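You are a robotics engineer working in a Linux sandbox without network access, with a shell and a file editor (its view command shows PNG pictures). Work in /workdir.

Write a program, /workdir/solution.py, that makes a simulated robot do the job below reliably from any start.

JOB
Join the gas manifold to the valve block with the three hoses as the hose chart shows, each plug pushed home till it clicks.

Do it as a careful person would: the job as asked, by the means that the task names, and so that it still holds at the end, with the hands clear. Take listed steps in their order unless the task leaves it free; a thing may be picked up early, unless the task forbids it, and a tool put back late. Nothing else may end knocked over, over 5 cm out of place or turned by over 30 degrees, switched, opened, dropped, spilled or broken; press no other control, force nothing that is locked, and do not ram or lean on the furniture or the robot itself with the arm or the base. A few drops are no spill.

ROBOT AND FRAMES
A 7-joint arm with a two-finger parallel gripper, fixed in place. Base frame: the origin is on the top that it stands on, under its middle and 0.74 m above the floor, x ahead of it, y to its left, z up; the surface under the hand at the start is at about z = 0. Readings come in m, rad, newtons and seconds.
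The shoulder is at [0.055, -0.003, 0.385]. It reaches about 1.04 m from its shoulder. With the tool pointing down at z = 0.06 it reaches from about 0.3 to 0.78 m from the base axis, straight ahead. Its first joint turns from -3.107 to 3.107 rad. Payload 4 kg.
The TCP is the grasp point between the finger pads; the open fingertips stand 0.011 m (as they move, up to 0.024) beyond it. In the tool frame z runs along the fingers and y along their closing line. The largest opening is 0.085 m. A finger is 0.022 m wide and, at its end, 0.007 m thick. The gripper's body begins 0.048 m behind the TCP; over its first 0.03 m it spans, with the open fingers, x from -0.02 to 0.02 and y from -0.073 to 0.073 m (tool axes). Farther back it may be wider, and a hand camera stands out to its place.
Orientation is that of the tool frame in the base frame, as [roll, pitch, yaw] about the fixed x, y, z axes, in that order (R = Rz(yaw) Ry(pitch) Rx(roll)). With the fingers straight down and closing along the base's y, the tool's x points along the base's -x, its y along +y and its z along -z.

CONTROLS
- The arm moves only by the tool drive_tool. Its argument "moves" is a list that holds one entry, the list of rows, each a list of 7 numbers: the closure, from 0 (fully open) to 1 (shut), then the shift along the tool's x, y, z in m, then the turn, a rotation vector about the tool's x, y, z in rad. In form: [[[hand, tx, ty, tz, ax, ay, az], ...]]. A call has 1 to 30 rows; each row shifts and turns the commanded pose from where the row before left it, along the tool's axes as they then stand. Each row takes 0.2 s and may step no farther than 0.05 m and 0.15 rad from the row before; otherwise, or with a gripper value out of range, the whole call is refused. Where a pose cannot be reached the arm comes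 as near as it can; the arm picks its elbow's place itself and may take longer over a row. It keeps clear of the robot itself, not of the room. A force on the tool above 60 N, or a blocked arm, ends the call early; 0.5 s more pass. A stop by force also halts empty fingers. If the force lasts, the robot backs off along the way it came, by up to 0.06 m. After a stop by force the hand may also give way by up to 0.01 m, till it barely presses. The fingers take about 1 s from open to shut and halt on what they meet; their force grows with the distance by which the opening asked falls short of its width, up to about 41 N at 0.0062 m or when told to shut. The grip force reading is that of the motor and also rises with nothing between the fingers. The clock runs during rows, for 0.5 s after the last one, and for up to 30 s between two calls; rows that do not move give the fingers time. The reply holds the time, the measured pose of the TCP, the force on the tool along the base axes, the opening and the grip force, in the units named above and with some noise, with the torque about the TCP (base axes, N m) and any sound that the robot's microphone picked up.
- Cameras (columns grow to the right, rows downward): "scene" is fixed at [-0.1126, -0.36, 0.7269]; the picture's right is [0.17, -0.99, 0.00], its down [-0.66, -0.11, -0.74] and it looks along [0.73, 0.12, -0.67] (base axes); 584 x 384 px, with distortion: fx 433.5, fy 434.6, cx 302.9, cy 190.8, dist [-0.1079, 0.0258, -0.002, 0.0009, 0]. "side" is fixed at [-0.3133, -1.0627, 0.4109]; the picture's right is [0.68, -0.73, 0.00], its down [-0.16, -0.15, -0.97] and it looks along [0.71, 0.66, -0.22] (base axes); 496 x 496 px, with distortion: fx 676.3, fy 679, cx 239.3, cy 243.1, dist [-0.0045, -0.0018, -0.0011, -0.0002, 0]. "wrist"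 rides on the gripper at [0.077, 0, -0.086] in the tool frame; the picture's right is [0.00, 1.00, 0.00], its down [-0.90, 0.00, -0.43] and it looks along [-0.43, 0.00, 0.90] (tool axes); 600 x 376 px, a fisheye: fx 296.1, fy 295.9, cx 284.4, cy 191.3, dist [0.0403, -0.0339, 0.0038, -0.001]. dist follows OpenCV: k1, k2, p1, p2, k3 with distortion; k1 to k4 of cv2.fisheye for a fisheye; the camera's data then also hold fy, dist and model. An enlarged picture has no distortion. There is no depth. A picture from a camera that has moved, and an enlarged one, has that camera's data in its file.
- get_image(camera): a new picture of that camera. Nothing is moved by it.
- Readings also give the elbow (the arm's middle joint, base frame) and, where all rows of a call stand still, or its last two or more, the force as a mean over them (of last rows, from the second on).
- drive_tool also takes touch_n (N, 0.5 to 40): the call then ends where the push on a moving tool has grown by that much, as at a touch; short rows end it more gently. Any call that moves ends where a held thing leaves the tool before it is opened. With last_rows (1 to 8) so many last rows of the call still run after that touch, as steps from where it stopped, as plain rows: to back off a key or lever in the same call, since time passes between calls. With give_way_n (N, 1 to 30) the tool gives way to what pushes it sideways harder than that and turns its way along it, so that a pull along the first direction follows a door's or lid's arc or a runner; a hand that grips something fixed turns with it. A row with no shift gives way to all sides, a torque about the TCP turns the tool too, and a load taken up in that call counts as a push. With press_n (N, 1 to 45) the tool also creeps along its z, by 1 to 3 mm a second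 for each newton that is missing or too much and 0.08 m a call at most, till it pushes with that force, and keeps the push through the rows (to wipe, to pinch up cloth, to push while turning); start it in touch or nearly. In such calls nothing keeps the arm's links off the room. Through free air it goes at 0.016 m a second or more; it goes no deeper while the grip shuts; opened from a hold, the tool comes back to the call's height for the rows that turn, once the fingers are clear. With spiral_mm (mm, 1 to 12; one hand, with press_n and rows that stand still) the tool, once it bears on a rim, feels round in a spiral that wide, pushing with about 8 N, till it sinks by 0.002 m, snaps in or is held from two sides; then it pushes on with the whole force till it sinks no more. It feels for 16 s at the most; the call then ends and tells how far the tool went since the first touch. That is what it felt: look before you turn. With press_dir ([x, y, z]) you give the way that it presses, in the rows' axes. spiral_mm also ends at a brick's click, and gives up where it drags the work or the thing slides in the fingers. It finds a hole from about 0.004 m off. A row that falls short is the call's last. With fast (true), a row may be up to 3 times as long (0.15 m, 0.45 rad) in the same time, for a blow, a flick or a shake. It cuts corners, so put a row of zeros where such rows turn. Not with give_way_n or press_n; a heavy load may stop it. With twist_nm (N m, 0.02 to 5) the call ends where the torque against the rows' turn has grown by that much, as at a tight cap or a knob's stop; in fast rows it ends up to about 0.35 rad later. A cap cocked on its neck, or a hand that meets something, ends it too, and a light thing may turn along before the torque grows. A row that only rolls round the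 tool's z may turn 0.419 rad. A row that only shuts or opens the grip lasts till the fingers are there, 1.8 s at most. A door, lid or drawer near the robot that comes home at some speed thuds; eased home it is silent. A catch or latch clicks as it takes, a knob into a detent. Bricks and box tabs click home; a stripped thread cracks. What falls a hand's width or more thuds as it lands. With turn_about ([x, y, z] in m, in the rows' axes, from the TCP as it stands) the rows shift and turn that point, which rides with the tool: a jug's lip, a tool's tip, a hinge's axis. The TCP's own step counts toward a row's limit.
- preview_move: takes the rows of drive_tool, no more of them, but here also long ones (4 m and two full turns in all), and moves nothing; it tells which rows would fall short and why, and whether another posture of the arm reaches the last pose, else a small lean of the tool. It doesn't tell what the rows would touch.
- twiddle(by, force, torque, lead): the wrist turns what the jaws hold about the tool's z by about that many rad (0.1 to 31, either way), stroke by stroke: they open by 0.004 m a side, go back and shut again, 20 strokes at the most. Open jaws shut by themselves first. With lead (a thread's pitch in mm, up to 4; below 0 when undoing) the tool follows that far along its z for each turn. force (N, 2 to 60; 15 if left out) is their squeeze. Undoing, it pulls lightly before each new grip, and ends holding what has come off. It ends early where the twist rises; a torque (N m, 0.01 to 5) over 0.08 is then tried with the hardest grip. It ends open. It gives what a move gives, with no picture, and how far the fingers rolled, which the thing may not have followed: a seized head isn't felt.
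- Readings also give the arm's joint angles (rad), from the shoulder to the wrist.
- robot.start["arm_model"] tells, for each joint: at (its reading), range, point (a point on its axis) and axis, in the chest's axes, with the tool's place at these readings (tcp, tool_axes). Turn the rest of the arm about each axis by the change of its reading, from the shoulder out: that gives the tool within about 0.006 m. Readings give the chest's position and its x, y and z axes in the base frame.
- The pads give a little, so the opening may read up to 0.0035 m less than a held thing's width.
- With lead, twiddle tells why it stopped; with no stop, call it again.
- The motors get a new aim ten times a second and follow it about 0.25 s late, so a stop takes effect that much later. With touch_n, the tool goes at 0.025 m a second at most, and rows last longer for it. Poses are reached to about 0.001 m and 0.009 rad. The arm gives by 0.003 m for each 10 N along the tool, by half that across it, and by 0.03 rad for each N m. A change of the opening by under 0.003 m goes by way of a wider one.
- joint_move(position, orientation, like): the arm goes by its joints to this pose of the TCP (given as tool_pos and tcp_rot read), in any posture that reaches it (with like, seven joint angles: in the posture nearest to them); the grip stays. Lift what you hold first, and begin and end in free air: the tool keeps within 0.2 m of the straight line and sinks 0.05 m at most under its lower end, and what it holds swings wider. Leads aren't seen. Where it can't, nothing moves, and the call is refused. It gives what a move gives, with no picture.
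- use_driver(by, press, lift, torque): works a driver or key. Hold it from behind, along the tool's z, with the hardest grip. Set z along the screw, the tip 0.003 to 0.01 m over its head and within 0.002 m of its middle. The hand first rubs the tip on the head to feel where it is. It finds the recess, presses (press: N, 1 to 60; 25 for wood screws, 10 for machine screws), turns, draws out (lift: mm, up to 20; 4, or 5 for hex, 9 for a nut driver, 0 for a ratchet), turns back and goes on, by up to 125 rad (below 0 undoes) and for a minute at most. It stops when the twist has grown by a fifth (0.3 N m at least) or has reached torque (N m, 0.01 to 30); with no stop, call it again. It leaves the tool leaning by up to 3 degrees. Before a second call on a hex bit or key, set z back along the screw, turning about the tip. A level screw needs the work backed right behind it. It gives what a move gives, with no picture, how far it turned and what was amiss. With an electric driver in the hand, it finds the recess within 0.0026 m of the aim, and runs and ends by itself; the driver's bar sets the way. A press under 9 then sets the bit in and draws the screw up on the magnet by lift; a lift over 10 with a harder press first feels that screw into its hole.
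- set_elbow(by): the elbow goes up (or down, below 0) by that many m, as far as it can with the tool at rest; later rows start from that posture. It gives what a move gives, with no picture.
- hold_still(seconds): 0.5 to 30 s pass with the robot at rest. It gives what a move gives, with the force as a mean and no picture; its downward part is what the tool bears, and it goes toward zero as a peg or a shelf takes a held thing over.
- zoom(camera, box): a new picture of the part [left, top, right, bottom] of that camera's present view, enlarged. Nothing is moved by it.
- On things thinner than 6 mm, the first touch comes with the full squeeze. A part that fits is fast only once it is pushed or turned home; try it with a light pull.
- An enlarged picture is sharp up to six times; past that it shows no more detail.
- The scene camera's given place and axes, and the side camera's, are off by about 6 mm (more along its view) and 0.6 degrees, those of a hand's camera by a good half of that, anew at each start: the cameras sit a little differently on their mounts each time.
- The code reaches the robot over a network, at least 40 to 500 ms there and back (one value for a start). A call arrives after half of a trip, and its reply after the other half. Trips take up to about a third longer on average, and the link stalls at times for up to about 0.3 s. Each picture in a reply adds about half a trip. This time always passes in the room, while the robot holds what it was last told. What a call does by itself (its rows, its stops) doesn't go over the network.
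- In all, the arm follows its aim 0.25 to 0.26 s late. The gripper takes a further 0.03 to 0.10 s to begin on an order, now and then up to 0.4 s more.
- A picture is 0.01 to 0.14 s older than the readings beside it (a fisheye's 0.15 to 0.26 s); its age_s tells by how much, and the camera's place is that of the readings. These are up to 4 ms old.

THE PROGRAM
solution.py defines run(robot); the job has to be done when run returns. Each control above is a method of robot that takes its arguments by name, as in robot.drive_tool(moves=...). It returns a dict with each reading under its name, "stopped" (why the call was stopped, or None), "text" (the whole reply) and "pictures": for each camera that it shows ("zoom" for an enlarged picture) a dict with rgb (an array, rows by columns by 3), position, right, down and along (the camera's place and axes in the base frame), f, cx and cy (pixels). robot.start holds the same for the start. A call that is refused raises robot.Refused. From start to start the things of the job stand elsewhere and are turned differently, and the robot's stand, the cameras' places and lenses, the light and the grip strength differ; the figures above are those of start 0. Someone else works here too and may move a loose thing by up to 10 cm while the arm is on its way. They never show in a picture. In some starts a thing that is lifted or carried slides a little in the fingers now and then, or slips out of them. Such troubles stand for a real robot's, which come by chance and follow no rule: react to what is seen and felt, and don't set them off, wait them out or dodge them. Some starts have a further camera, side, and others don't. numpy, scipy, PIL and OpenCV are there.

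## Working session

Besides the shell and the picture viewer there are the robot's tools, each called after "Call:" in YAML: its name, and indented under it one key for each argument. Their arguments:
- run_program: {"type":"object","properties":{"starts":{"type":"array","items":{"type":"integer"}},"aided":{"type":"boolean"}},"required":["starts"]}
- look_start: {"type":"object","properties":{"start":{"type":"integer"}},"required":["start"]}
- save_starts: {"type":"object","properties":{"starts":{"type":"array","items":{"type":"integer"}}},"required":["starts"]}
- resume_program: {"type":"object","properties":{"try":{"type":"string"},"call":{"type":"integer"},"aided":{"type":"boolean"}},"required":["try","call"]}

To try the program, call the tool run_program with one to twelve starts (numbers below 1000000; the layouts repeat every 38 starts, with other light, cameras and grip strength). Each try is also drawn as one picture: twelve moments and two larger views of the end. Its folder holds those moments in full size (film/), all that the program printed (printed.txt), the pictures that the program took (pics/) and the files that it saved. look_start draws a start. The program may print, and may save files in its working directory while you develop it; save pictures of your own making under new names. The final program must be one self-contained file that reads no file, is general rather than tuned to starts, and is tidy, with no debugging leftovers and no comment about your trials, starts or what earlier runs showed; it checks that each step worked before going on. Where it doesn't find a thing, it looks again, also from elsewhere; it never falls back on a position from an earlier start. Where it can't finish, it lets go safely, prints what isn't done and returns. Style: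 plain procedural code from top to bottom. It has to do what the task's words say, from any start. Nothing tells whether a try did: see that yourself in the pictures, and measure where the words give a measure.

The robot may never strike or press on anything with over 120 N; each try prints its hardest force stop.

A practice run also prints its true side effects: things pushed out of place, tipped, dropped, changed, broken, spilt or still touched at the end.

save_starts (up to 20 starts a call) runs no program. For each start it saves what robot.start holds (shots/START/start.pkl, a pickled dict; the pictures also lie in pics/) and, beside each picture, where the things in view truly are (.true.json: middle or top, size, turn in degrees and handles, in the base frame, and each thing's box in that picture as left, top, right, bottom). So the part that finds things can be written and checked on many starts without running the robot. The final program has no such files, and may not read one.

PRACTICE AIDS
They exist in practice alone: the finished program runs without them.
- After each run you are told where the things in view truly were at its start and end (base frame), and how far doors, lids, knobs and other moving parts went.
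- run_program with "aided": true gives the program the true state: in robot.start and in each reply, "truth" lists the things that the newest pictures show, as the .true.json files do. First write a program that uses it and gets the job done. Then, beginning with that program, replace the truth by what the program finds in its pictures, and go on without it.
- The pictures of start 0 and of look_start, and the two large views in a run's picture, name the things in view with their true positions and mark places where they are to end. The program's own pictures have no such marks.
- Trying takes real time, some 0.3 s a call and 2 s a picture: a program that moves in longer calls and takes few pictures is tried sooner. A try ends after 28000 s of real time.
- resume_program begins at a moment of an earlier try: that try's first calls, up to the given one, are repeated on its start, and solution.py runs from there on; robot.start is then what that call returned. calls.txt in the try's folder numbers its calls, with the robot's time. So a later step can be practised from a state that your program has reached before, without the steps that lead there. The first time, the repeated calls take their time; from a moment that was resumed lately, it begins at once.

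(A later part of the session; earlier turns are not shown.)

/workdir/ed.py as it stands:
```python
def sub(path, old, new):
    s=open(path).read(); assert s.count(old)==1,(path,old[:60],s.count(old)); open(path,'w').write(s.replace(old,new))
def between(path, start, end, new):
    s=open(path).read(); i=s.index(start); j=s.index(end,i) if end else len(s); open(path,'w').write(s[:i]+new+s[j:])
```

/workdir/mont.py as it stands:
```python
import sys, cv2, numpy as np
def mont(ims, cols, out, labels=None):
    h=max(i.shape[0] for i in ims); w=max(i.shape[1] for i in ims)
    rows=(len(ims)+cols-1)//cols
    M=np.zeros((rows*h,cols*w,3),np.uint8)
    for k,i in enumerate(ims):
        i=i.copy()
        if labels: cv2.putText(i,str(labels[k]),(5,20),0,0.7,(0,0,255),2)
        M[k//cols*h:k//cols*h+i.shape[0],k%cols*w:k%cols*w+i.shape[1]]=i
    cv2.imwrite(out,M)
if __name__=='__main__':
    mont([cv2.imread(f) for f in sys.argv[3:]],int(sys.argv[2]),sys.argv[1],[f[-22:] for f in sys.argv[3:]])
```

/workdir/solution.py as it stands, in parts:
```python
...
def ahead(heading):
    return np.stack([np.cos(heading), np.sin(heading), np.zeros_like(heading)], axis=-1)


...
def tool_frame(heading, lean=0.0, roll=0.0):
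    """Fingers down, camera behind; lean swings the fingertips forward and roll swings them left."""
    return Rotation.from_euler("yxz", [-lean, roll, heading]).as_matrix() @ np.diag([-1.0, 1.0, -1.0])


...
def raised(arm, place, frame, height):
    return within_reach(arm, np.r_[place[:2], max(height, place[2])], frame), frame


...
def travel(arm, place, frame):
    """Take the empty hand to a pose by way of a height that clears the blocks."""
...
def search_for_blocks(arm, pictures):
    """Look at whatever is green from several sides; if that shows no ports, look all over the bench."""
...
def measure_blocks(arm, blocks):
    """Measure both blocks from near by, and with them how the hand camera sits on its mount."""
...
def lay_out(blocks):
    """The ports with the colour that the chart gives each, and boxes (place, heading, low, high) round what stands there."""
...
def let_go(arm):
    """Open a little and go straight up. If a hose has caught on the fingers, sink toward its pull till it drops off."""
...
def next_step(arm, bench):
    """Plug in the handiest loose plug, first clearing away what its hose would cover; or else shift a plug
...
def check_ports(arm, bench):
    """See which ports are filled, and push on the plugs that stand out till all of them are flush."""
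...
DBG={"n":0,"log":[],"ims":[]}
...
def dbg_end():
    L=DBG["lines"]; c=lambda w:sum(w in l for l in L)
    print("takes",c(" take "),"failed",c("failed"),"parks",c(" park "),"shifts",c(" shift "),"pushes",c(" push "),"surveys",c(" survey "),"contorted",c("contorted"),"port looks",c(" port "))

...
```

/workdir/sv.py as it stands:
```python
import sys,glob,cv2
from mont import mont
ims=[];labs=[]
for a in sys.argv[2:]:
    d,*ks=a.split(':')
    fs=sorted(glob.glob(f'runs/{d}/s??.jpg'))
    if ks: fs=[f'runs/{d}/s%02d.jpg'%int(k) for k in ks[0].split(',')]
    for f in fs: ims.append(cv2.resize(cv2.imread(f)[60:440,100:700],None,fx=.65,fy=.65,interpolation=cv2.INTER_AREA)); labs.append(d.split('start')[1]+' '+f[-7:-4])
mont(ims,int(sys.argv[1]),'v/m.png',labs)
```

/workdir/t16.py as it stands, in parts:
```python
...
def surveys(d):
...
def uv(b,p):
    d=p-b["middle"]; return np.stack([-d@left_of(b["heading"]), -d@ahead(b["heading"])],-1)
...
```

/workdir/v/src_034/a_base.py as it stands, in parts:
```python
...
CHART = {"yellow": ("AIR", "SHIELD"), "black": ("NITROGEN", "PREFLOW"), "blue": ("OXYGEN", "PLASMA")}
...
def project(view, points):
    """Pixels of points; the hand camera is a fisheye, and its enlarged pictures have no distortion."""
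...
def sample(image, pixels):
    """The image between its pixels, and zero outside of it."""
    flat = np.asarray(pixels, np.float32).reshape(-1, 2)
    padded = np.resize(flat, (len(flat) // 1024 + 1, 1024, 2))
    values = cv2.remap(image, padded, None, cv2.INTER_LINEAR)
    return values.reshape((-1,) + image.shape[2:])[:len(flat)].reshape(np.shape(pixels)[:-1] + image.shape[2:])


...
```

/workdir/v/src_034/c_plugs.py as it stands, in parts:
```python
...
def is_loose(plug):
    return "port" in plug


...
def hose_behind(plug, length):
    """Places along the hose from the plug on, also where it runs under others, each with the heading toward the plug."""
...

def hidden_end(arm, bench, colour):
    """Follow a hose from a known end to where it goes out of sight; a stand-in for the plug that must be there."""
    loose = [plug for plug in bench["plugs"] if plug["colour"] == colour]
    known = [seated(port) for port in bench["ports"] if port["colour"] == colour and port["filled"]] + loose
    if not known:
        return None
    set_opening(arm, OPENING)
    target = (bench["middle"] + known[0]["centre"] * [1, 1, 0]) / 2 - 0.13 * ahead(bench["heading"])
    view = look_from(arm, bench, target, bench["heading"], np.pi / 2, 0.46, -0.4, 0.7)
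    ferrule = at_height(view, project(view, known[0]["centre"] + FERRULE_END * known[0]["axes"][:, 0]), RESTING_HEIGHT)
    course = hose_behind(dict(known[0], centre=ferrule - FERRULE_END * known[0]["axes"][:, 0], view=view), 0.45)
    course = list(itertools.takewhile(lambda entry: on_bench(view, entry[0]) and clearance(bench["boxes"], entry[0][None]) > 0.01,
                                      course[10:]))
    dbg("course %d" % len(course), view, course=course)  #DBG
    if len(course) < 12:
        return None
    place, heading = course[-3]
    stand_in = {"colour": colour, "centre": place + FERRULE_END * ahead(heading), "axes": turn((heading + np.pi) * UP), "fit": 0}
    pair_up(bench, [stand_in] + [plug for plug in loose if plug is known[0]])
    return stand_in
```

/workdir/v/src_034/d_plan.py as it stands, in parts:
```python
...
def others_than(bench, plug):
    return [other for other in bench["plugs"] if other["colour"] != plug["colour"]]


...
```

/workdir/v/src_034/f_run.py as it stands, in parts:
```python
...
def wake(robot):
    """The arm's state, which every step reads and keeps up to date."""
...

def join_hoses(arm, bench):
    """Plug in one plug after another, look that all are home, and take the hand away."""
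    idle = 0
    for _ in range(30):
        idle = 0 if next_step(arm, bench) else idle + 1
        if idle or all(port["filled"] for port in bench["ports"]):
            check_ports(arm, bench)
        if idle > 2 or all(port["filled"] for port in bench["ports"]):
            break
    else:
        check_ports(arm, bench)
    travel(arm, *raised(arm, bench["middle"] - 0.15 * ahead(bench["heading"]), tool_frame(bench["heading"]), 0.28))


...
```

```bash
cd /workdir; python3 summ.py 034
```

```text
034_start96 yel>SHI(-0.06,0.13,24) yel>AIR(-0.12,0.17,68) bla>PRE(-0.12,0.08,20) bla>NIT(-0.20,0.11,52) SHIFT@251:blu(0.14,0.03,-14)o0.041 f0.126 to(-0.00,0.09,31)c0.39 blu>OXY(-0.00,0.09,29) SHIFT@361:blu(0.11,0.06,-32)o0.047 f0.953 to(0.01,0.09,-36)c0.45 blu>PLA(0.01,0.09,-35)
034_start98 yel>AIR(0.03,0.06,-1) bla>PRE(-0.12,0.14,-9) bla>NIT(-0.21,0.11,54) blu>OXY(0.17,0.14,12) PARK@268:yel(0.13,0.05,-39) to(-0.00,0.09,-14)c0.22 blu>PLA(0.13,0.14,-65) yel>SHI(0.03,0.06,-17)
034_start100 bla>NIT(-0.10,0.04,28) yel>SHI(0.10,0.06,15) blu>PLA(0.13,0.14,6) SHIFT@227:blu(-0.05,0.19,55)o0.077 f0.923 to(-0.18,0.13,58)c0.37 blu>OXY(-0.18,0.13,57) SHIFT@359:yel(-0.01,0.08,21)o-0.028 f0.117 to(-0.04,0.09,40)c0.13 yel>AIR(-0.04,0.09,40) SHIFT@467:bla(-0.01,-0.01,5)o0.041 f0.162 to(0.03,0.09,-30)c0.11 bla>PRE(0.03,0.09,-29)
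034_start104 yel>AIR(0.01,0.04,-3) bla>PRE(-0.17,0.04,-21) bla>NIT(-0.19,0.05,37) blu>OXY(0.15,0.12,2) SHIFT@264:yel(0.11,0.04,-31)o0.047 f0.953 touch@274 to(-0.00,0.09,-14)c0.21 blu>PLA(0.13,0.14,-60) SHIFT@358:yel(0.04,0.03,-14)o0.041 f0.959 to(-0.00,0.09,-14)c0.18 yel>SHI(0.01,0.06,-1)
034_start106 PARK@56:yel(-0.16,0.18,26) to(-0.22,0.24,55)c0.44 bla>PRE(-0.19,0.10,-39) SHIFT@192:yel(-0.12,0.17,5)o-0.028 f0.055 to(-0.23,0.20,45)c0.34 short@249 bla>NIT(-0.27,0.21,82) PARK@325:blu(0.17,0.10,10) cont@330 to(-0.01,0.09,42)c0.46 blu>PLA(0.27,0.08,-31) blu>OXY(-0.01,0.09,19) yel>SHI(-0.07,0.13,8) yel>AIR(-0.08,0.07,36)
034_start115 yel>AIR(-0.04,0.04,-24) PARK@106:yel(0.06,0.07,-18) to(-0.00,0.09,-14)c0.19 bla>PRE(-0.19,0.09,-31) bla>NIT(-0.21,0.07,41) blu>OXY(0.13,0.07,-8) blu>PLA(0.10,0.11,-53) yel>SHI(0.03,0.06,-23)
034_start117 yel>AIR(-0.06,0.06,23) yel>SHI(0.03,0.02,14) bla>PRE(-0.15,0.07,-25) bla>NIT(-0.19,0.05,37) SHIFT@336:blu(0.22,0.04,38)o0.041 f0.959 to(-0.20,0.09,76)c0.58 blu>OXY(-0.19,0.09,65) blu>PLA(0.17,0.13,-61)
034_start120 yel>AIR(-0.10,0.07,-28) PARK@91:yel(0.04,0.07,-16) to(-0.00,0.09,-14)c0.18 bla>PRE(-0.21,0.06,-30) bla>NIT(-0.21,0.05,38) blu>OXY(0.15,0.16,-8) blu>PLA(0.11,0.17,-67) yel>SHI(0.03,0.06,-19)
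034_start121 yel>AIR(-0.04,0.11,10) PARK@99:yel(0.07,0.08,-23) to(-0.00,0.09,-14)c0.19 bla>PRE(-0.17,0.09,-1) SHIFT@208:yel(0.04,0.04,-8)o0.041 f0.959 to(-0.00,0.09,-14)c0.17 bla>NIT(-0.20,0.11,49) blu>OXY(0.13,0.06,-27) blu>PLA(0.11,0.12,-52) yel>SHI(0.02,0.07,-18)
034_start122 yel>AIR(-0.07,0.05,-22) bla>PRE(-0.22,0.03,-24) bla>NIT(-0.19,0.05,36) cont@297 blu>OXY(0.17,0.09,20) blu>PLA(0.12,0.10,-48) yel>SHI(0.03,0.08,-12)
034_start126 yel>AIR(-0.07,0.17,17) PARK@96:bla(-0.20,0.04,25) to(0.01,0.09,-32)c0.30 bla>NIT(-0.28,0.09,39) cont@155 cont@209 short@218 cont@218 short@219 blu>OXY(0.14,0.07,-19) blu>PLA(0.12,0.12,-58) yel>SHI(0.07,0.08,-26) bla>PRE(0.04,0.04,-15)
034_start128 bla>PRE(-0.09,0.10,11) bla>NIT(-0.19,0.12,49) yel>AIR(0.00,0.08,-3) blu>OXY(0.16,0.14,21) PARK@258:blu(0.13,0.12,-55) to(-0.00,0.09,-35)c0.34 yel>SHI(0.11,0.07,-36) blu>PLA(0.03,0.07,-23)
```

```bash
cd /workdir && python3 - <<'E'
from ed import *
f='src/f_run.py'
s=open(f).read()
i=s.index('def join_hoses(arm, bench):')
s=s[:i]+'''def find_bench(arm):
    """The ports and what stands round them, measured from near by; None if they are not found."""
    for _ in range(3):
        blocks = search_for_blocks(arm, arm["robot"].start["pictures"])
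        blocks = blocks and measure_blocks(arm, blocks)
        if blocks:
            return lay_out(blocks)
    return None


def join_hoses(arm, bench):
    """Plug in one plug after another, look that all are home, and take the hand away."""
    DBG["bench"] = bench  #DBG
    idle = 0
    for _ in range(30):
        idle = 0 if next_step(arm, bench) else idle + 1
        if idle or all(port["filled"] for port in bench["ports"]):
            check_ports(arm, bench)
        if idle > 2 or all(port["filled"] for port in bench["ports"]):
            break
    else:
        check_ports(arm, bench)
    travel(arm, *raised(arm, bench["middle"] - 0.15 * ahead(bench["heading"]), tool_frame(bench["heading"]), 0.28))


def run(robot):
    arm, bench = wake(robot), None
    DBG["arm"] = arm  #DBG
    try:
        bench = find_bench(arm)
        if bench:
            join_hoses(arm, bench)
    except robot.Refused as refusal:
        print(f"The robot refused a call: {refusal}")
        let_go(arm)
    if bench is None:
        print("Not done: the ports of the manifold and the valve block were not found, so no hose is joined.")
        return
    missing = [f"{port['colour']} hose to {port['name']}" for port in bench["ports"] if not port["home"]]
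    print("Not done: " + ", ".join(missing) + "." if missing else "All six plugs are home.")
    dbg_end()  #DBG
'''
open(f,'w').write(s)
E
python3 build.py final; cat > lint.py <<'E'
import ast,collections
src=open('solution.py').read(); t=ast.parse(src)
loads=collections.Counter(n.id for n in ast.walk(t) if isinstance(n,ast.Name) and isinstance(n.ctx,ast.Load))
tops=set()
for n in t.body:
    if isinstance(n,ast.FunctionDef): tops.add(n.name)
    elif isinstance(n,ast.Assign): tops|={x.id for x in n.targets}
    elif isinstance(n,(ast.Import,ast.ImportFrom)): tops|={(a.asname or a.name) for a in n.names}
print('unused',[x for x in tops if not loads[x]])
import builtins
for f in t.body:
    if isinstance(f,ast.FunctionDef):
        st={n.id for n in ast.walk(f) if isinstance(n,ast.Name) and isinstance(n.ctx,ast.Store)}|{a.arg for n in ast.walk(f) if isinstance(n,ast.arguments) for a in n.args+[x for x in (n.vararg,n.kwarg) if x]}|{n.name for n in ast.walk(f) if isinstance(n,(ast.FunctionDef,ast.ExceptHandler)) and n is not f}
        ld={n.id for n in ast.walk(f) if isinstance(n,ast.Name) and isinstance(n.ctx,ast.Load)}
        if st-ld-{'_'}: print(f.name,'unused locals',st-ld-{'_'})
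        if ld-st-tops-set(dir(builtins)): print(f.name,'undefined',ld-st-tops-set(dir(builtins)))
        if st&tops: print(f.name,'shadows',st&tops)
print('longest',max(map(len,src.splitlines())),sum(len(l)>130 for l in src.splitlines()),'dbg' in src.lower(), 'open(' in src)
E
python3 lint.py; awk 'length>130' solution.py; python3 build.py; rm -rf v/src_035; cp -r src v/src_035
```

```text
1287 lines
unused ['run']
move undefined {'pace'}
go_upright unused locals {None}
green_places unused locals {'arm'}
longest 148 9 False False
        found = sample(cv2.GaussianBlur(edges, (0, 0), blur / pixel_size), project(view, plug["centre"] + points @ plug["axes"].T))
        if len(bench["views"]) > 1 and sum(plug["likeness"] > 0.5 for plug in plugs) == sum(not port["filled"] for port in bench["ports"]):
        found, flipped = (fitted_any_roll(view, dict(guess, axes=guess["axes"] @ turn(end * UP)), (0.002, 0.0015, 0.0005, 0.08, 0.04, 0.06))
            cost = 20 * under + 0.5 * beside + 5 * (0.036 - opening) + 10 * (back - 0.0045) + 0.5 * (lean - LEAN) + 1.5 * abs(roll)
        course = [first["centre"], first["centre"] - bulge * first["axes"][:, 0], second["centre"] - bulge * second["axes"][:, 0], second["centre"]]
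    taken = np.any([sample(view["maps"][colour], project(view, cells)) > 0.5 for view in bench["views"] for colour in colours], axis=0)
    return sample(0.002 * cv2.distanceTransform(1 - taken, cv2.DIST_L2, 3), ((places - bench["middle"])[..., :2] - steps[0]) / 0.002)
        way["cost"] = (12 * max(0, 0.04 - room) + 8 * max(0, 0.055 - room_later) + 0.3 * crowded + looping(bench, plug, way["centre"])
        if all(REACH[0] + 0.02 < stretch(arm, home - out * ahead(port["heading"]), frame) < REACH[1] - 0.02 for out in (0.01, 0.06)):
1367 lines
```

Call:
run_program:
  starts: [129,105,123,131,101,103,109,107,118,127,132,116]

```text
start 129: the program ran to its end; ended at 531 s after 275 calls; force stops 0; side effects: none; picture: runs/035_start129/film.png
truly, at the start (base frame, m): blue hose middle [0.698, -0.464, 0.003]; blue plug middle [0.595, -0.362, 0.009], turned 26.0 degrees; blue plug middle [0.686, -0.32, 0.009], turned 25.0 degrees; black hose middle [0.481, -0.315, 0.004]; black plug middle [0.383, -0.21, 0.009], turned 23.0 degrees; black plug middle [0.475, -0.171, 0.009], turned 23.0 degrees; yellow hose middle [0.585, -0.33, 0.006]; yellow plug middle [0.578, -0.183, 0.009], turned -24.0 degrees; yellow plug middle [0.669, -0.224, 0.009], turned -24.0 degrees; hose chart middle [0.544, 0.092, 0.161], turned -1.0 degrees
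truly, at the end (base frame, m): blue hose middle [0.53, -0.257, 0.023]; blue plug middle [0.385, -0.141, 0.045], turned 1.0 degrees; blue plug middle [0.675, -0.142, 0.045], turned -1.0 degrees; black hose middle [0.529, -0.272, 0.024]; black plug middle [0.44, -0.141, 0.045], turned 1.0 degrees; black plug middle [0.62, -0.142, 0.045], turned -1.0 degrees; yellow hose middle [0.617, -0.263, 0.024]; yellow plug middle [0.495, -0.141, 0.045], turned 0.0 degrees; yellow plug middle [0.73, -0.142, 0.045], turned -1.0 degrees; hose chart middle [0.544, 0.092, 0.161], turned -1.0 degrees
All six plugs are home.
takes 6 failed 0 parks 0 shifts 2 pushes 6 surveys 8 contorted 0 port looks 6

start 105: the program ran to its end; ended at 1759 s after 916 calls; force stops 0; side effects: none; picture: runs/035_start105/film.png
truly, at the start (base frame, m): blue hose middle [0.764, -0.03, 0.006]; blue plug middle [0.765, 0.115, 0.009], turned -19.0 degrees; blue plug middle [0.857, 0.079, 0.009], turned -21.0 degrees; black hose middle [0.309, 0.034, 0.004]; black plug middle [0.32, 0.178, 0.009], turned -25.0 degrees; black plug middle [0.411, 0.136, 0.009], turned -25.0 degrees; yellow hose middle [0.687, -0.081, 0.006]; yellow plug middle [0.57, 0.004, 0.009], turned 34.0 degrees; yellow plug middle [0.653, 0.057, 0.01], turned 37.0 degrees; hose chart middle [0.657, 0.39, 0.161], turned -3.0 degrees
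truly, at the end (base frame, m): blue hose middle [0.598, 0.054, 0.034]; blue plug middle [0.436, 0.159, 0.045], turned 1.0 degrees; blue plug middle [0.725, 0.158, 0.044], turned -1.0 degrees; black hose middle [0.557, 0.045, 0.02]; black plug middle [0.49, 0.158, 0.044], turned -2.0 degrees; black plug middle [0.67, 0.159, 0.045], turned -2.0 degrees; yellow hose middle [0.583, 0.041, 0.028]; yellow plug middle [0.545, 0.158, 0.044], turned -2.0 degrees; yellow plug middle [0.693, 0.059, 0.04], turned -118.0 degrees; hose chart middle [0.657, 0.39, 0.161], turned -3.0 degrees
Not done: yellow hose to SHIELD.
takes 9 failed 4 parks 1 shifts 20 pushes 5 surveys 30 contorted 2 port looks 18

start 123: the program ran to its end; ended at 603 s after 303 calls; force stops 0; side effects: none; picture: runs/035_start123/film.png
truly, at the start (base frame, m): blue hose middle [0.795, 0.338, 0.004]; blue plug middle [0.66, 0.388, 0.009], turned 50.0 degrees; blue plug middle [0.725, 0.464, 0.009], turned 50.0 degrees; black hose middle [0.523, 0.163, 0.004]; black plug middle [0.379, 0.179, 0.009], turned 63.0 degrees; black plug middle [0.424, 0.268, 0.009], turned 63.0 degrees; yellow hose middle [0.649, 0.225, 0.004]; yellow plug middle [0.507, 0.249, 0.009], turned 60.0 degrees; yellow plug middle [0.557, 0.336, 0.009], turned 60.0 degrees; hose chart middle [0.209, 0.501, 0.161], turned 45.0 degrees
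truly, at the end (base frame, m): blue hose middle [0.531, 0.309, 0.032]; blue plug middle [0.337, 0.279, 0.045], turned 47.0 degrees; blue plug middle [0.542, 0.483, 0.045], turned 44.0 degrees; black hose middle [0.544, 0.307, 0.024]; black plug middle [0.376, 0.318, 0.045], turned 46.0 degrees; black plug middle [0.503, 0.444, 0.045], turned 43.0 degrees; yellow hose middle [0.569, 0.342, 0.027]; yellow plug middle [0.414, 0.356, 0.045], turned 45.0 degrees; yellow plug middle [0.58, 0.522, 0.045], turned 43.0 degrees; hose chart middle [0.209, 0.501, 0.161], turned 45.0 degrees
All six plugs are home.
takes 6 failed 0 parks 0 shifts 3 pushes 6 surveys 9 contorted 0 port looks 12

start 131: the program ran to its end; ended at 464 s after 258 calls; force stops 0; side effects: none; picture: runs/035_start131/film.png
truly, at the start (base frame, m): blue hose middle [0.624, -0.37, 0.004]; blue plug middle [0.62, -0.226, 0.009], turned -19.0 degrees; blue plug middle [0.715, -0.258, 0.009], turned -19.0 degrees; black hose middle [0.449, -0.322, 0.006]; black plug middle [0.427, -0.179, 0.009], turned -11.0 degrees; black plug middle [0.526, -0.2, 0.009], turned -13.0 degrees; yellow hose middle [0.519, -0.256, 0.004]; yellow plug middle [0.513, -0.112, 0.009], turned -18.0 degrees; yellow plug middle [0.608, -0.142, 0.009], turned -18.0 degrees
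truly, at the end (base frame, m): blue hose middle [0.48, -0.209, 0.03]; blue plug middle [0.335, -0.091, 0.045], turned 1.0 degrees; blue plug middle [0.625, -0.092, 0.045], turned -1.0 degrees; black hose middle [0.48, -0.222, 0.022]; black plug middle [0.39, -0.092, 0.045], turned 0.0 degrees; black plug middle [0.57, -0.092, 0.045], turned -2.0 degrees; yellow hose middle [0.56, -0.216, 0.023]; yellow plug middle [0.445, -0.091, 0.045], turned 0.0 degrees; yellow plug middle [0.68, -0.091, 0.045], turned -1.0 degrees; hose chart middle [0.576, 0.144, 0.161], turned -1.0 degrees
All six plugs are home.
takes 6 failed 0 parks 0 shifts 2 pushes 6 surveys 8 contorted 0 port looks 6

start 101: the program ran to its end; ended at 501 s after 260 calls; force stops 0; side effects: none; picture: runs/035_start101/film.png
truly, at the start (base frame, m): blue hose middle [0.718, -0.369, 0.004]; blue plug middle [0.642, -0.246, 0.009], turned 11.0 degrees; blue plug middle [0.74, -0.226, 0.009], turned 11.0 degrees; black hose middle [0.344, -0.28, 0.004]; black plug middle [0.385, -0.143, 0.009], turned -37.0 degrees; black plug middle [0.472, -0.206, 0.009], turned -40.0 degrees; yellow hose middle [0.465, -0.27, 0.006]; yellow plug middle [0.455, -0.13, 0.009], turned -18.0 degrees; yellow plug middle [0.561, -0.153, 0.009], turned -23.0 degrees
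truly, at the end (base frame, m): blue hose middle [0.582, -0.208, 0.029]; blue plug middle [0.435, -0.091, 0.045], turned 1.0 degrees; blue plug middle [0.725, -0.091, 0.045], turned 0.0 degrees; black hose middle [0.583, -0.221, 0.024]; black plug middle [0.49, -0.091, 0.045], turned 1.0 degrees; black plug middle [0.67, -0.091, 0.045], turned -1.0 degrees; yellow hose middle [0.654, -0.216, 0.027]; yellow plug middle [0.545, -0.091, 0.045], turned 0.0 degrees; yellow plug middle [0.779, -0.091, 0.045], turned -2.0 degrees; hose chart middle [0.553, 0.16, 0.161], turned 2.0 degrees
All six plugs are home.
takes 6 failed 0 parks 2 shifts 0 pushes 6 surveys 8 contorted 0 port looks 6

start 103: the program ran to its end; ended at 496 s after 271 calls; force stops 0; side effects: none; picture: runs/035_start103/film.png
truly, at the start (base frame, m): blue hose middle [0.893, -0.256, 0.004]; blue plug middle [0.779, -0.167, 0.009], turned 32.0 degrees; blue plug middle [0.864, -0.114, 0.009], turned 32.0 degrees; black hose middle [0.44, -0.302, 0.004]; black plug middle [0.342, -0.196, 0.009], turned 22.0 degrees; black plug middle [0.435, -0.158, 0.009], turned 22.0 degrees; yellow hose middle [0.596, -0.287, 0.004]; yellow plug middle [0.526, -0.161, 0.009], turned 9.0 degrees; yellow plug middle [0.624, -0.145, 0.009], turned 9.0 degrees; hose chart middle [0.635, 0.146, 0.161], turned -4.0 degrees
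truly, at the end (base frame, m): blue hose middle [0.596, -0.206, 0.032]; blue plug middle [0.436, -0.091, 0.045], turned 2.0 degrees; blue plug middle [0.725, -0.092, 0.045], turned -1.0 degrees; black hose middle [0.582, -0.222, 0.022]; black plug middle [0.49, -0.092, 0.045], turned 1.0 degrees; black plug middle [0.67, -0.092, 0.044], turned -1.0 degrees; yellow hose middle [0.641, -0.212, 0.028]; yellow plug middle [0.545, -0.092, 0.045], turned -1.0 degrees; yellow plug middle [0.779, -0.092, 0.045], turned -1.0 degrees; hose chart middle [0.635, 0.146, 0.161], turned -4.0 degrees
All six plugs are home.
takes 6 failed 0 parks 0 shifts 2 pushes 6 surveys 8 contorted 0 port looks 6

start 109: the program ran to its end; ended at 785 s after 377 calls; force stops 0; side effects: none; picture: runs/035_start109/film.png
truly, at the start (base frame, m): blue hose middle [0.506, 0.587, 0.003]; blue plug middle [0.407, 0.483, 0.009], turned 117.0 degrees; blue plug middle [0.363, 0.572, 0.009], turned 116.0 degrees; black hose middle [0.423, 0.224, 0.004]; black plug middle [0.279, 0.232, 0.009], turned 67.0 degrees; black plug middle [0.319, 0.324, 0.009], turned 67.0 degrees; yellow hose middle [0.426, 0.452, 0.004]; yellow plug middle [0.287, 0.414, 0.009], turned 85.0 degrees; yellow plug middle [0.296, 0.514, 0.009], turned 85.0 degrees; hose chart middle [-0.036, 0.445, 0.161], turned 87.0 degrees
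truly, at the end (base frame, m): blue hose middle [0.307, 0.428, 0.024]; blue plug middle [0.191, 0.285, 0.045], turned 90.0 degrees; blue plug middle [0.191, 0.574, 0.045], turned 89.0 degrees; black hose middle [0.321, 0.438, 0.024]; black plug middle [0.191, 0.34, 0.045], turned 91.0 degrees; black plug middle [0.192, 0.52, 0.045], turned 89.0 degrees; yellow hose middle [0.316, 0.511, 0.023]; yellow plug middle [0.191, 0.395, 0.045], turned 91.0 degrees; yellow plug middle [0.191, 0.63, 0.045], turned 88.0 degrees; hose chart middle [-0.036, 0.445, 0.161], turned 87.0 degrees
All six plugs are home.
takes 6 failed 0 parks 2 shifts 3 pushes 6 surveys 11 contorted 0 port looks 12

start 107: the program ran to its end; ended at 478 s after 254 calls; force stops 0; side effects: none; picture: runs/035_start107/film.png
truly, at the start (base frame, m): blue hose middle [0.523, 0.58, 0.004]; blue plug middle [0.4, 0.656, 0.009], turned 38.0 degrees; blue plug middle [0.479, 0.718, 0.009], turned 38.0 degrees; black hose middle [0.299, 0.261, 0.006]; black plug middle [0.167, 0.317, 0.009], turned 47.0 degrees; black plug middle [0.236, 0.393, 0.009], turned 45.0 degrees; yellow hose middle [0.304, 0.37, 0.004]; yellow plug middle [0.18, 0.434, 0.009], turned 39.0 degrees; yellow plug middle [0.249, 0.508, 0.009], turned 42.0 degrees
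truly, at the end (base frame, m): blue hose middle [0.309, 0.441, 0.023]; blue plug middle [0.125, 0.42, 0.045], turned 46.0 degrees; blue plug middle [0.329, 0.625, 0.045], turned 44.0 degrees; black hose middle [0.321, 0.432, 0.023]; black plug middle [0.164, 0.459, 0.045], turned 46.0 degrees; black plug middle [0.291, 0.586, 0.045], turned 44.0 degrees; yellow hose middle [0.373, 0.492, 0.027]; yellow plug middle [0.202, 0.498, 0.045], turned 45.0 degrees; yellow plug middle [0.368, 0.664, 0.045], turned 45.0 degrees; hose chart middle [0.033, 0.667, 0.161], turned 46.0 degrees
All six plugs are home.
takes 6 failed 0 parks 0 shifts 1 pushes 6 surveys 7 contorted 1 port looks 6

start 118: the program ran to its end; ended at 1123 s after 564 calls; force stops 0; side effects: none; picture: runs/035_start118/film.png
truly, at the start (base frame, m): blue hose middle [0.702, -0.32, 0.004]; blue plug middle [0.625, -0.198, 0.009], turned 12.0 degrees; blue plug middle [0.722, -0.177, 0.009], turned 12.0 degrees; black hose middle [0.418, -0.314, 0.004]; black plug middle [0.4, -0.171, 0.009], turned -13.0 degrees; black plug middle [0.498, -0.193, 0.009], turned -14.0 degrees; yellow hose middle [0.533, -0.26, 0.007]; yellow plug middle [0.446, -0.144, 0.01], turned 20.0 degrees; yellow plug middle [0.551, -0.114, 0.009], turned 12.0 degrees
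truly, at the end (base frame, m): blue hose middle [0.58, -0.209, 0.03]; blue plug middle [0.435, -0.091, 0.045], turned 1.0 degrees; blue plug middle [0.724, -0.092, 0.045], turned -2.0 degrees; black hose middle [0.606, -0.217, 0.023]; black plug middle [0.49, -0.091, 0.045], turned 1.0 degrees; black plug middle [0.67, -0.092, 0.045], turned 0.0 degrees; yellow hose middle [0.644, -0.213, 0.025]; yellow plug middle [0.545, -0.092, 0.045], turned 1.0 degrees; yellow plug middle [0.779, -0.092, 0.045], turned -2.0 degrees; hose chart middle [0.575, 0.128, 0.161], turned -1.0 degrees
All six plugs are home.
takes 13 failed 7 parks 1 shifts 7 pushes 6 surveys 21 contorted 0 port looks 6

start 127: the program ran to its end; ended at 526 s after 292 calls; force stops 0; side effects: none; picture: runs/035_start127/film.png
truly, at the start (base frame, m): blue hose middle [0.557, 0.471, 0.004]; blue plug middle [0.469, 0.585, 0.009], turned 17.0 degrees; blue plug middle [0.564, 0.615, 0.009], turned 17.0 degrees; black hose middle [0.375, 0.277, 0.007]; black plug middle [0.228, 0.282, 0.009], turned 70.0 degrees; black plug middle [0.269, 0.366, 0.009], turned 72.0 degrees; yellow hose middle [0.394, 0.385, 0.004]; yellow plug middle [0.29, 0.481, 0.009], turned 27.0 degrees; yellow plug middle [0.376, 0.53, 0.009], turned 28.0 degrees
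truly, at the end (base frame, m): blue hose middle [0.382, 0.441, 0.027]; blue plug middle [0.196, 0.42, 0.045], turned 46.0 degrees; blue plug middle [0.4, 0.625, 0.045], turned 44.0 degrees; black hose middle [0.39, 0.432, 0.021]; black plug middle [0.234, 0.459, 0.045], turned 46.0 degrees; black plug middle [0.362, 0.586, 0.045], turned 44.0 degrees; yellow hose middle [0.444, 0.492, 0.026]; yellow plug middle [0.273, 0.498, 0.045], turned 45.0 degrees; yellow plug middle [0.439, 0.664, 0.045], turned 45.0 degrees; hose chart middle [0.201, 0.745, 0.161], turned 42.0 degrees
All six plugs are home.
takes 6 failed 0 parks 1 shifts 2 pushes 6 surveys 9 contorted 0 port looks 6

start 132: the program ran to its end; ended at 896 s after 395 calls; force stops 0; side effects: none; picture: runs/035_start132/film.png
truly, at the start (base frame, m): blue hose middle [0.745, -0.065, 0.007]; blue plug middle [0.684, 0.067, 0.01], turned 7.0 degrees; blue plug middle [0.763, 0.071, 0.01], turned 17.0 degrees; black hose middle [0.221, 0.126, 0.004]; black plug middle [0.238, 0.269, 0.009], turned -27.0 degrees; black plug middle [0.327, 0.223, 0.009], turned -27.0 degrees; yellow hose middle [0.709, 0.022, 0.004]; yellow plug middle [0.588, 0.107, 0.009], turned 34.0 degrees; yellow plug middle [0.675, 0.158, 0.009], turned 38.0 degrees; hose chart middle [0.55, 0.437, 0.161], turned -4.0 degrees
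truly, at the end (base frame, m): blue hose middle [0.547, 0.096, 0.031]; blue plug middle [0.385, 0.209, 0.045], turned 1.0 degrees; blue plug middle [0.675, 0.208, 0.045], turned -1.0 degrees; black hose middle [0.531, 0.079, 0.023]; black plug middle [0.44, 0.208, 0.045], turned 0.0 degrees; black plug middle [0.62, 0.209, 0.045], turned -1.0 degrees; yellow hose middle [0.601, 0.088, 0.024]; yellow plug middle [0.495, 0.209, 0.045], turned 0.0 degrees; yellow plug middle [0.73, 0.209, 0.045], turned -2.0 degrees; hose chart middle [0.55, 0.437, 0.161], turned -4.0 degrees
All six plugs are home.
takes 6 failed 0 parks 0 shifts 5 pushes 6 surveys 11 contorted 0 port looks 12

start 116: the program ran to its end; ended at 489 s after 248 calls; force stops 0; side effects: none; picture: runs/035_start116/film.png
truly, at the start (base frame, m): blue hose middle [0.846, -0.248, 0.004]; blue plug middle [0.74, -0.15, 0.009], turned 27.0 degrees; blue plug middle [0.829, -0.104, 0.009], turned 27.0 degrees; black hose middle [0.348, -0.092, 0.004]; black plug middle [0.39, 0.046, 0.009], turned -37.0 degrees; black plug middle [0.469, -0.014, 0.009], turned -37.0 degrees; yellow hose middle [0.484, -0.244, 0.004]; yellow plug middle [0.46, -0.102, 0.009], turned -11.0 degrees; yellow plug middle [0.558, -0.12, 0.009], turned -11.0 degrees; hose chart middle [0.546, 0.288, 0.161], turned 1.0 degrees
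truly, at the end (base frame, m): blue hose middle [0.581, -0.058, 0.025]; blue plug middle [0.435, 0.059, 0.045], turned 0.0 degrees; blue plug middle [0.724, 0.059, 0.045], turned -2.0 degrees; black hose middle [0.578, -0.072, 0.025]; black plug middle [0.49, 0.059, 0.045], turned 1.0 degrees; black plug middle [0.67, 0.059, 0.045], turned 0.0 degrees; yellow hose middle [0.662, -0.065, 0.023]; yellow plug middle [0.545, 0.059, 0.045], turned 0.0 degrees; yellow plug middle [0.78, 0.059, 0.045], turned -1.0 degrees; hose chart middle [0.546, 0.288, 0.161], turned 1.0 degrees
All six plugs are home.
takes 6 failed 0 parks 1 shifts 1 pushes 6 surveys 8 contorted 0 port looks 6
```

```bash
cd /workdir; python3 summ.py 035 105 118 132 109 123 | cut -c1-1900; python3 sv.py 4 035_start105:1,2,3,4,5,6,7,8,9,10,11,12
```

```text
035_start105 yel>AIR(-0.04,0.17,34) PARK@114:yel(0.09,0.06,-7) to(-0.00,0.09,-14)c0.20 touch@142 bla>PRE(-0.20,0.04,-25) bla>NIT(-0.20,0.06,38) blu>OXY(0.13,0.08,-44) blu>PLA(0.19,0.15,-71) SHIFT@398:yel(-0.09,0.03,-6)o0.047 f0.060 touch@413 to(0.18,0.09,-44)c0.88 touch@423 touch@434 HOOKED@434 THUD@441 yel>SHI(-0.04,0.05,4) touch@482 touch@485 touch@487 FAILED@487[True 0.0183] to(0.16,0.13,-50)c0.25 touch@490 SHIFT@518:yel(0.11,0.12,-54)o0.101 f0.899 touch@535 to(0.20,0.14,-56)c0.34 touch@543 SHIFT@572:yel(0.08,0.09,-40)o-0.016 f1.016 to(0.16,0.17,-60)c0.37 touch@595 SHIFT@623:yel(0.10,0.13,-59)o-0.028 f0.000 to(0.12,0.18,-58)c0.38 SHIFT@660:yel(0.07,0.10,-40)o0.089 f0.911 touch@678 to(-0.00,0.09,-14)c0.37 touch@682 SLIDE touch@689 touch@693 HOOKED@693 yel>SHI(0.02,0.08,-24) touch@739 touch@742 touch@744 FAILED@744[True 0.0183] to(0.21,0.18,-68)c0.45 touch@747 touch@758 HOOKED@758 yel>SHI(0.11,0.10,-45) FAILED@786[False 0.0362] yel>SHI(0.11,0.10,-43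) FAILED@808[False 0.0324] SHIFT@829:yel(0.11,0.10,-45)o0.089 f0.911 NOHOSE SHIFT@873:yel(0.11,0.09,141)o0.027 f0.973 to(0.08,0.22,-70)c0.59 SHIFT@919:yel(0.09,0.16,-125)o0.155 f0.845 to(0.15,0.21,-73)c0.49 touch@940 SLIDE touch@943 SHIFT@972:yel(0.09,0.16,-120)o0.167 f0.833 touch@988 NOHOSE SHIFT@1017:yel(0.09,0.16,-122)o0.185 f0.815 touch@1030 NOHOSE SHIFT@1057:yel(0.09,0.16,-124)o0.155 f0.845 touch@1072 NOHOSE SHIFT@1101:yel(0.09,0.16,-123)o0.059 f0.941 touch@1120 to(0.18,0.09,-44)c0.51 touch@1126 SHIFT@1160:yel(0.11,0.13,-100)o0.155 f0.845 touch@1176 NOHOSE SHIFT@1205:yel(0.11,0.13,-102)o0.179 f0.821 to(0.19,0.22,-79)c0.56 touch@1226 SLIDE touch@1229 SHIFT@1258:yel(0.11,0.13,-101)o-0.000 f1.000 to(0.16,0.13,-50)c0.54 touch@1280 SHIFT@1314:yel(0.11,0.13,-100)o0.065 f0.935 touch@1334 to(0.12,0.24,-84)c0.61 touch@1338 SLIDE touch@1344 SHIFT@1373:yel(0.09,0.12,-97)o0.027 f0.973 NOHOSE SHIFT@1418:yel(0.09,0.12,-96)o-0.028 f
035_start109 yel>SHI(0.06,0.12,-5) SHIFT@109:blu(0.05,0.22,18)o0.065 f0.935 to(-0.30,0.09,51)c0.45 touch@151 PARK@187:blu(0.10,0.17,-77) to(0.11,0.09,-59)c0.47 yel>AIR(-0.05,0.05,28) blu>OXY(-0.28,0.09,52) PARK@358:bla(-0.13,0.14,-23) to(0.03,0.09,-48)c0.26 touch@390 bla>PRE(0.03,0.08,-41) SHIFT@484:blu(0.06,0.11,-49)o0.059 f0.042 to(0.01,0.09,-36)c0.71 blu>PLA(0.01,0.09,-37) SHIFT@600:bla(-0.17,0.05,44)o0.053 f0.947 to(0.01,0.09,12)c0.25 bla>NIT(-0.01,0.07,10) out1.0/0.61 touch@709
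035_start118 bla>PRE(-0.11,0.12,-14) yel>SHI(-0.06,0.04,22) yel>AIR(-0.13,0.09,49) touch@176 FAILED@176[False 0.0325] blu>OXY(0.02,0.12,12) SHIFT@275:blu(0.10,0.03,-42)o0.095 f0.905 to(-0.00,0.09,-35)c0.87 touch@308 SHIFT@340:yel(-0.14,0.04,40)o0.083 f0.078 to(-0.05,0.09,42)c0.37 SHIFT@415:blu(0.11,0.12,-51)o-0.016 f0.024 to(0.11,0.11,-51)c0.82 SHIFT@480:blu(0.10,0.11,-53)o-0.016 f0.032 to(0.05,0.13,-50)c0.90 blu>PLA(0.05,0.13,-51) SHIFT@587:bla(-0.07,0.09,40)o-0.028 f0.087 touch@600 NOHOSE SHIFT@631:bla(-0.07,0.09,43)o-0.028 f0.093 to(-0.00,0.09,14)c0.30 touch@656 bla>NIT(-0.00,0.08,16) FAILED@699[False 0.037] yel>AIR(-0.01,0.05,19) FAILED@760[True 0.0206] to(-0.05,0.10,43)c0.21 bla>NIT(-0.03,0.12,35) FAILED@798[False 0.0359] PARK@822:bla(-0.03,0.12,34) yel>AIR(-0.05,0.10,40) FAILED@857[False 0.0357] bla>NIT(-0.03,0.12,35) FAILED@882[False 0.0364] yel>AIR(-0.05,0.10,40) FAILED@909[False 0.0364] SHIFT@938:bla(-0.03,0.12,35)o0.016 f0.061 to(-0.11,0.09,35)c0.35 yel>AIR(-0.07,0.04,21) bla>NIT(-0.09,0.08,47)
035_start123 bla>PRE(-0.12,0.08,18) yel>AIR(-0.07,0.15,15) SHIFT@156:yel(0.06,0.05,-6)o-0.016 f0.213 to(-0.00,0.09,-14)c0.19 touch@171 SLIDE touch@176 SHIFT@205:yel(0.05,0.08,-11)o0.221 f0.779 to(-0.01,0.13,-16)c0.34 touch@229 SLIDE touch@237 touch@244 HOOKED@244 bla>NIT(-0.19,0.07,43) blu>OXY(0.13,0.17,5) blu>PLA(0.12,0.15,-61) SHIFT@430:yel(0.04,0.11,-50)o0.027 f0.098 to(-0.00,0.09,-14)c0.18 yel>SHI(0.01,0.08,-23) out1.5/0.59 touch@543
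035_start132 yel>AIR(0.03,0.11,34) bla>PRE(-0.23,-0.00,-27) bla>NIT(-0.19,0.05,37) SHIFT@287:blu(0.20,0.15,9)o-0.028 f1.028 to(0.18,0.22,-10)c0.22 SHIFT@352:yel(0.11,0.03,1)o0.041 f0.132 to(-0.00,0.09,-14)c0.21 THUD@391 blu>PLA(0.18,0.22,-18) SHIFT@482:blu(0.02,0.20,-13)o0.065 f0.935 to(-0.18,0.14,60)c0.41 touch@528 blu>OXY(-0.18,0.13,56) SHIFT@618:yel(0.05,0.09,-13)o0.185 f0.815 touch@637 to(0.18,0.09,-44)c0.22 touch@643 SLIDE SHIFT@684:yel(0.03,0.04,-5)o0.041 f0.096 to(-0.00,0.09,-14)c0.17 yel>SHI(0.00,0.07,-16) out1.0/0.56 touch@827
```

View /workdir/v/m.png

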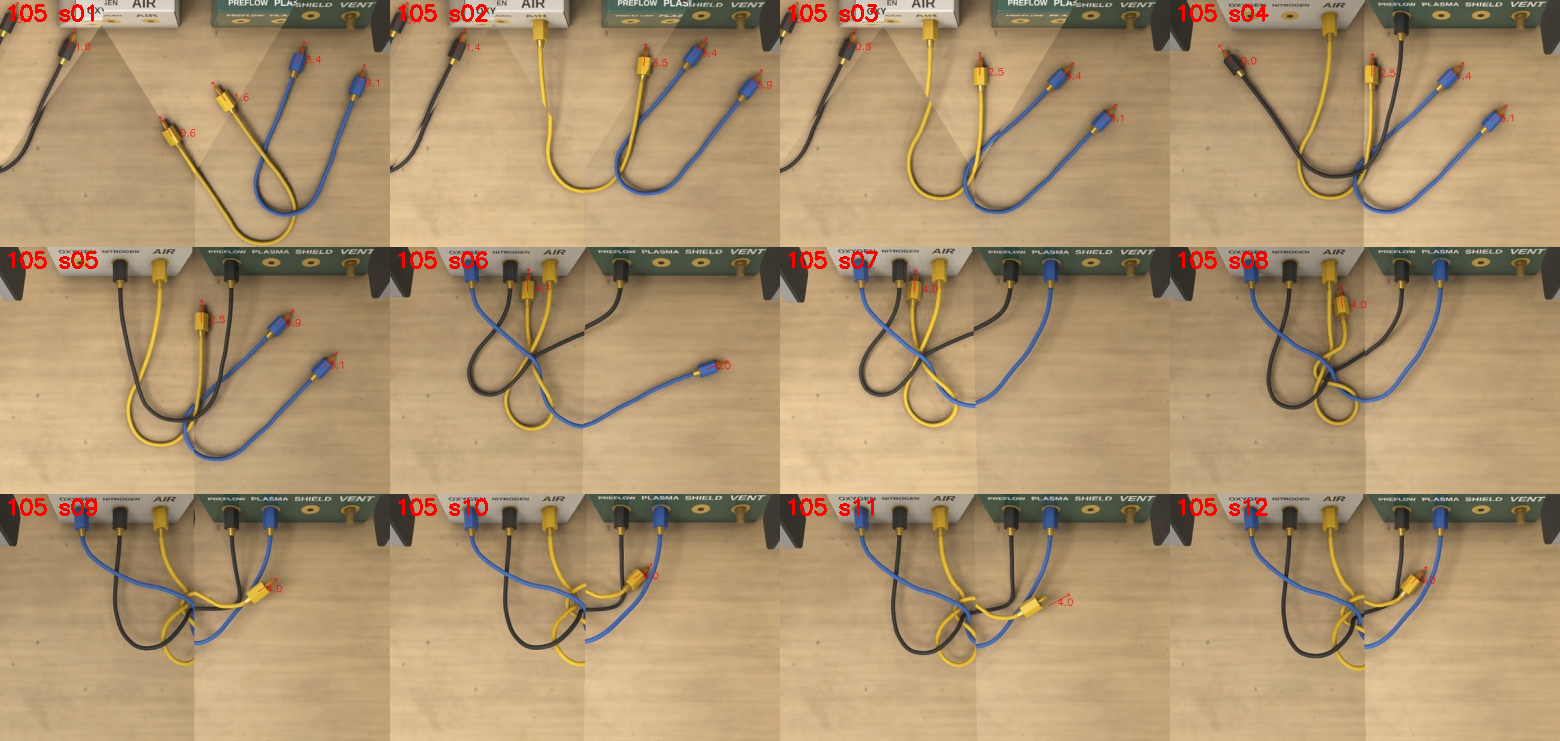

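```bash
cd /workdir && python3 - <<'E'
from ed import *
c='src/c_plugs.py'
sub(c,'def hidden_end(arm, bench, colour):','''def hoses_over(plug):
    """The colours of the hoses that lie across the stretch of hose behind a plug."""
    view = plug["view"]
    spots = [place + along * ahead(heading) for place, heading in hose_behind(plug, 0.25) for along in (0, 0.002, 0.004)]
    if not spots:
        return []
    shown = {colour: sample(view["maps"][colour], project(view, spots)) > 0.5 for colour in CHART}
    return [colour for colour in CHART if np.sum(shown[colour] & ~shown[plug["colour"]]) > 1]


def hidden_end(arm, bench, colour):''')
E
cat > t21.py <<'E'
from t16 import *
import re,time
from multiprocessing import Pool
def one(d):
    out=[]
    L=open(d+'/log.txt').read().split(' survey ')[1:]
    for (k,b,a),txt in zip(surveys(d),L):
        m=re.search(r' (take|park|shift) .*?(blue|black|yellow) uv\((\S+) (\S+)\)',txt)
        if not m or k>12: continue
        at=np.array([float(m[3]),float(m[4])])
        ps=[p for p in b['plugs'] if p['colour']==m[2] and np.linalg.norm(uv(b,p['centre'])-at)<0.02]
        if not ps: continue
        p=ps[0]; over=hoses_over(p); u0=at[0]; u1=uv(b,p['port']['place'])[0]
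        if m[1]!='take':
            mm=re.search(r'clear cost.*?uv\((\S+) ',txt)
            if not mm: continue
            u1=float(mm[1])
        btw=lambda x:min(u0,u1)<uv(b,x)[0]<max(u0,u1)
        for o in others_than(b,p):
            if btw(o['centre']) and o['colour'] in over:
                out.append('%s s%d %s %s %.2f>%.2f over %s sweeps %s %.2f %s'%(d[5:],k,m[1],p['colour'],u0,u1,over,o['colour'],uv(b,o['centre'])[0],'free' if is_loose(o['partner']) else 'ANCHORED %s'%btw(o['partner']['centre'])))
    return out
if __name__=='__main__':
    ds=[d for n in sys.argv[1:] for d in sorted(glob.glob('runs/%s_start*'%n))]
    with Pool(2) as P:
        for o in P.imap(one,ds):
            for l in o: print(l,flush=True)
E
time python3 t21.py 022 030 034 035 2>&1 | tail -60
```

```text
022_start32 s4 take black -0.11>0.06 over ['yellow'] sweeps yellow 0.01 ANCHORED True
022_start34 s5 park black -0.16>-0.26 over ['yellow'] sweeps yellow -0.21 ANCHORED False
022_start35 s3 take black -0.14>0.06 over ['yellow'] sweeps yellow 0.01 ANCHORED True
022_start49 s6 take blue -0.01>-0.17 over ['yellow', 'black'] sweeps yellow -0.01 ANCHORED False
022_start53 s1 take yellow 0.11>0.17 over ['blue'] sweeps blue 0.13 free
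022_start62 s2 take yellow 0.10>0.17 over ['blue'] sweeps blue 0.11 free
022_start62 s6 shift yellow -0.01>-0.04 over ['black', 'blue'] sweeps black -0.01 ANCHORED False
022_start63 s3 take black -0.14>0.06 over ['yellow'] sweeps yellow -0.05 free
030_start42 s1 take black -0.11>0.06 over ['yellow'] sweeps yellow -0.06 free
030_start42 s3 take yellow -0.12>-0.06 over ['black'] sweeps black -0.10 ANCHORED False
030_start42 s5 take blue 0.01>-0.17 over ['yellow', 'black'] sweeps black -0.10 ANCHORED False
030_start51 s3 take black -0.15>0.06 over ['yellow'] sweeps yellow 0.01 ANCHORED True
030_start67 s5 take blue 0.13>-0.17 over ['yellow', 'black'] sweeps yellow 0.02 ANCHORED True
030_start71 s1 take yellow 0.06>0.17 over ['blue'] sweeps blue 0.12 free
030_start91 s1 take yellow 0.11>0.17 over ['blue'] sweeps blue 0.13 free
034_start100 s2 take yellow 0.10>0.17 over ['blue'] sweeps blue 0.11 free
034_start100 s6 shift yellow -0.01>-0.04 over ['black', 'blue'] sweeps black -0.01 ANCHORED False
035_start101 s3 take black -0.14>0.06 over ['yellow'] sweeps yellow -0.05 free
035_start105 s5 take blue 0.13>-0.17 over ['yellow', 'black'] sweeps yellow 0.01 ANCHORED True
035_start109 s1 take yellow 0.06>0.17 over ['blue'] sweeps blue 0.12 free
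035_start118 s1 take black -0.11>0.06 over ['yellow'] sweeps yellow -0.06 free
035_start118 s3 take yellow -0.13>-0.06 over ['black'] sweeps black -0.12 ANCHORED False
035_start118 s4 take blue 0.02>-0.17 over ['yellow', 'black'] sweeps yellow -0.13 ANCHORED False
035_start118 s4 take blue 0.02>-0.17 over ['yellow', 'black'] sweeps black -0.12 ANCHORED False
035_start118 s6 shift yellow -0.14>-0.05 over ['black', 'blue'] sweeps black -0.14 ANCHORED False
035_start118 s11 shift black -0.07>-0.00 over ['yellow', 'blue'] sweeps yellow -0.06 ANCHORED False
035_start118 s12 take black -0.00>-0.12 over ['yellow', 'blue'] sweeps yellow -0.01 ANCHORED False
035_start127 s3 take black -0.14>0.06 over ['yellow'] sweeps yellow 0.01 ANCHORED True
035_start129 s1 take yellow 0.11>0.17 over ['blue'] sweeps blue 0.13 free
035_start132 s5 shift yellow 0.11>-0.00 over ['blue'] sweeps blue 0.09 free
real	2m12.352s
user	4m8.874s
sys	0m2.934s
```

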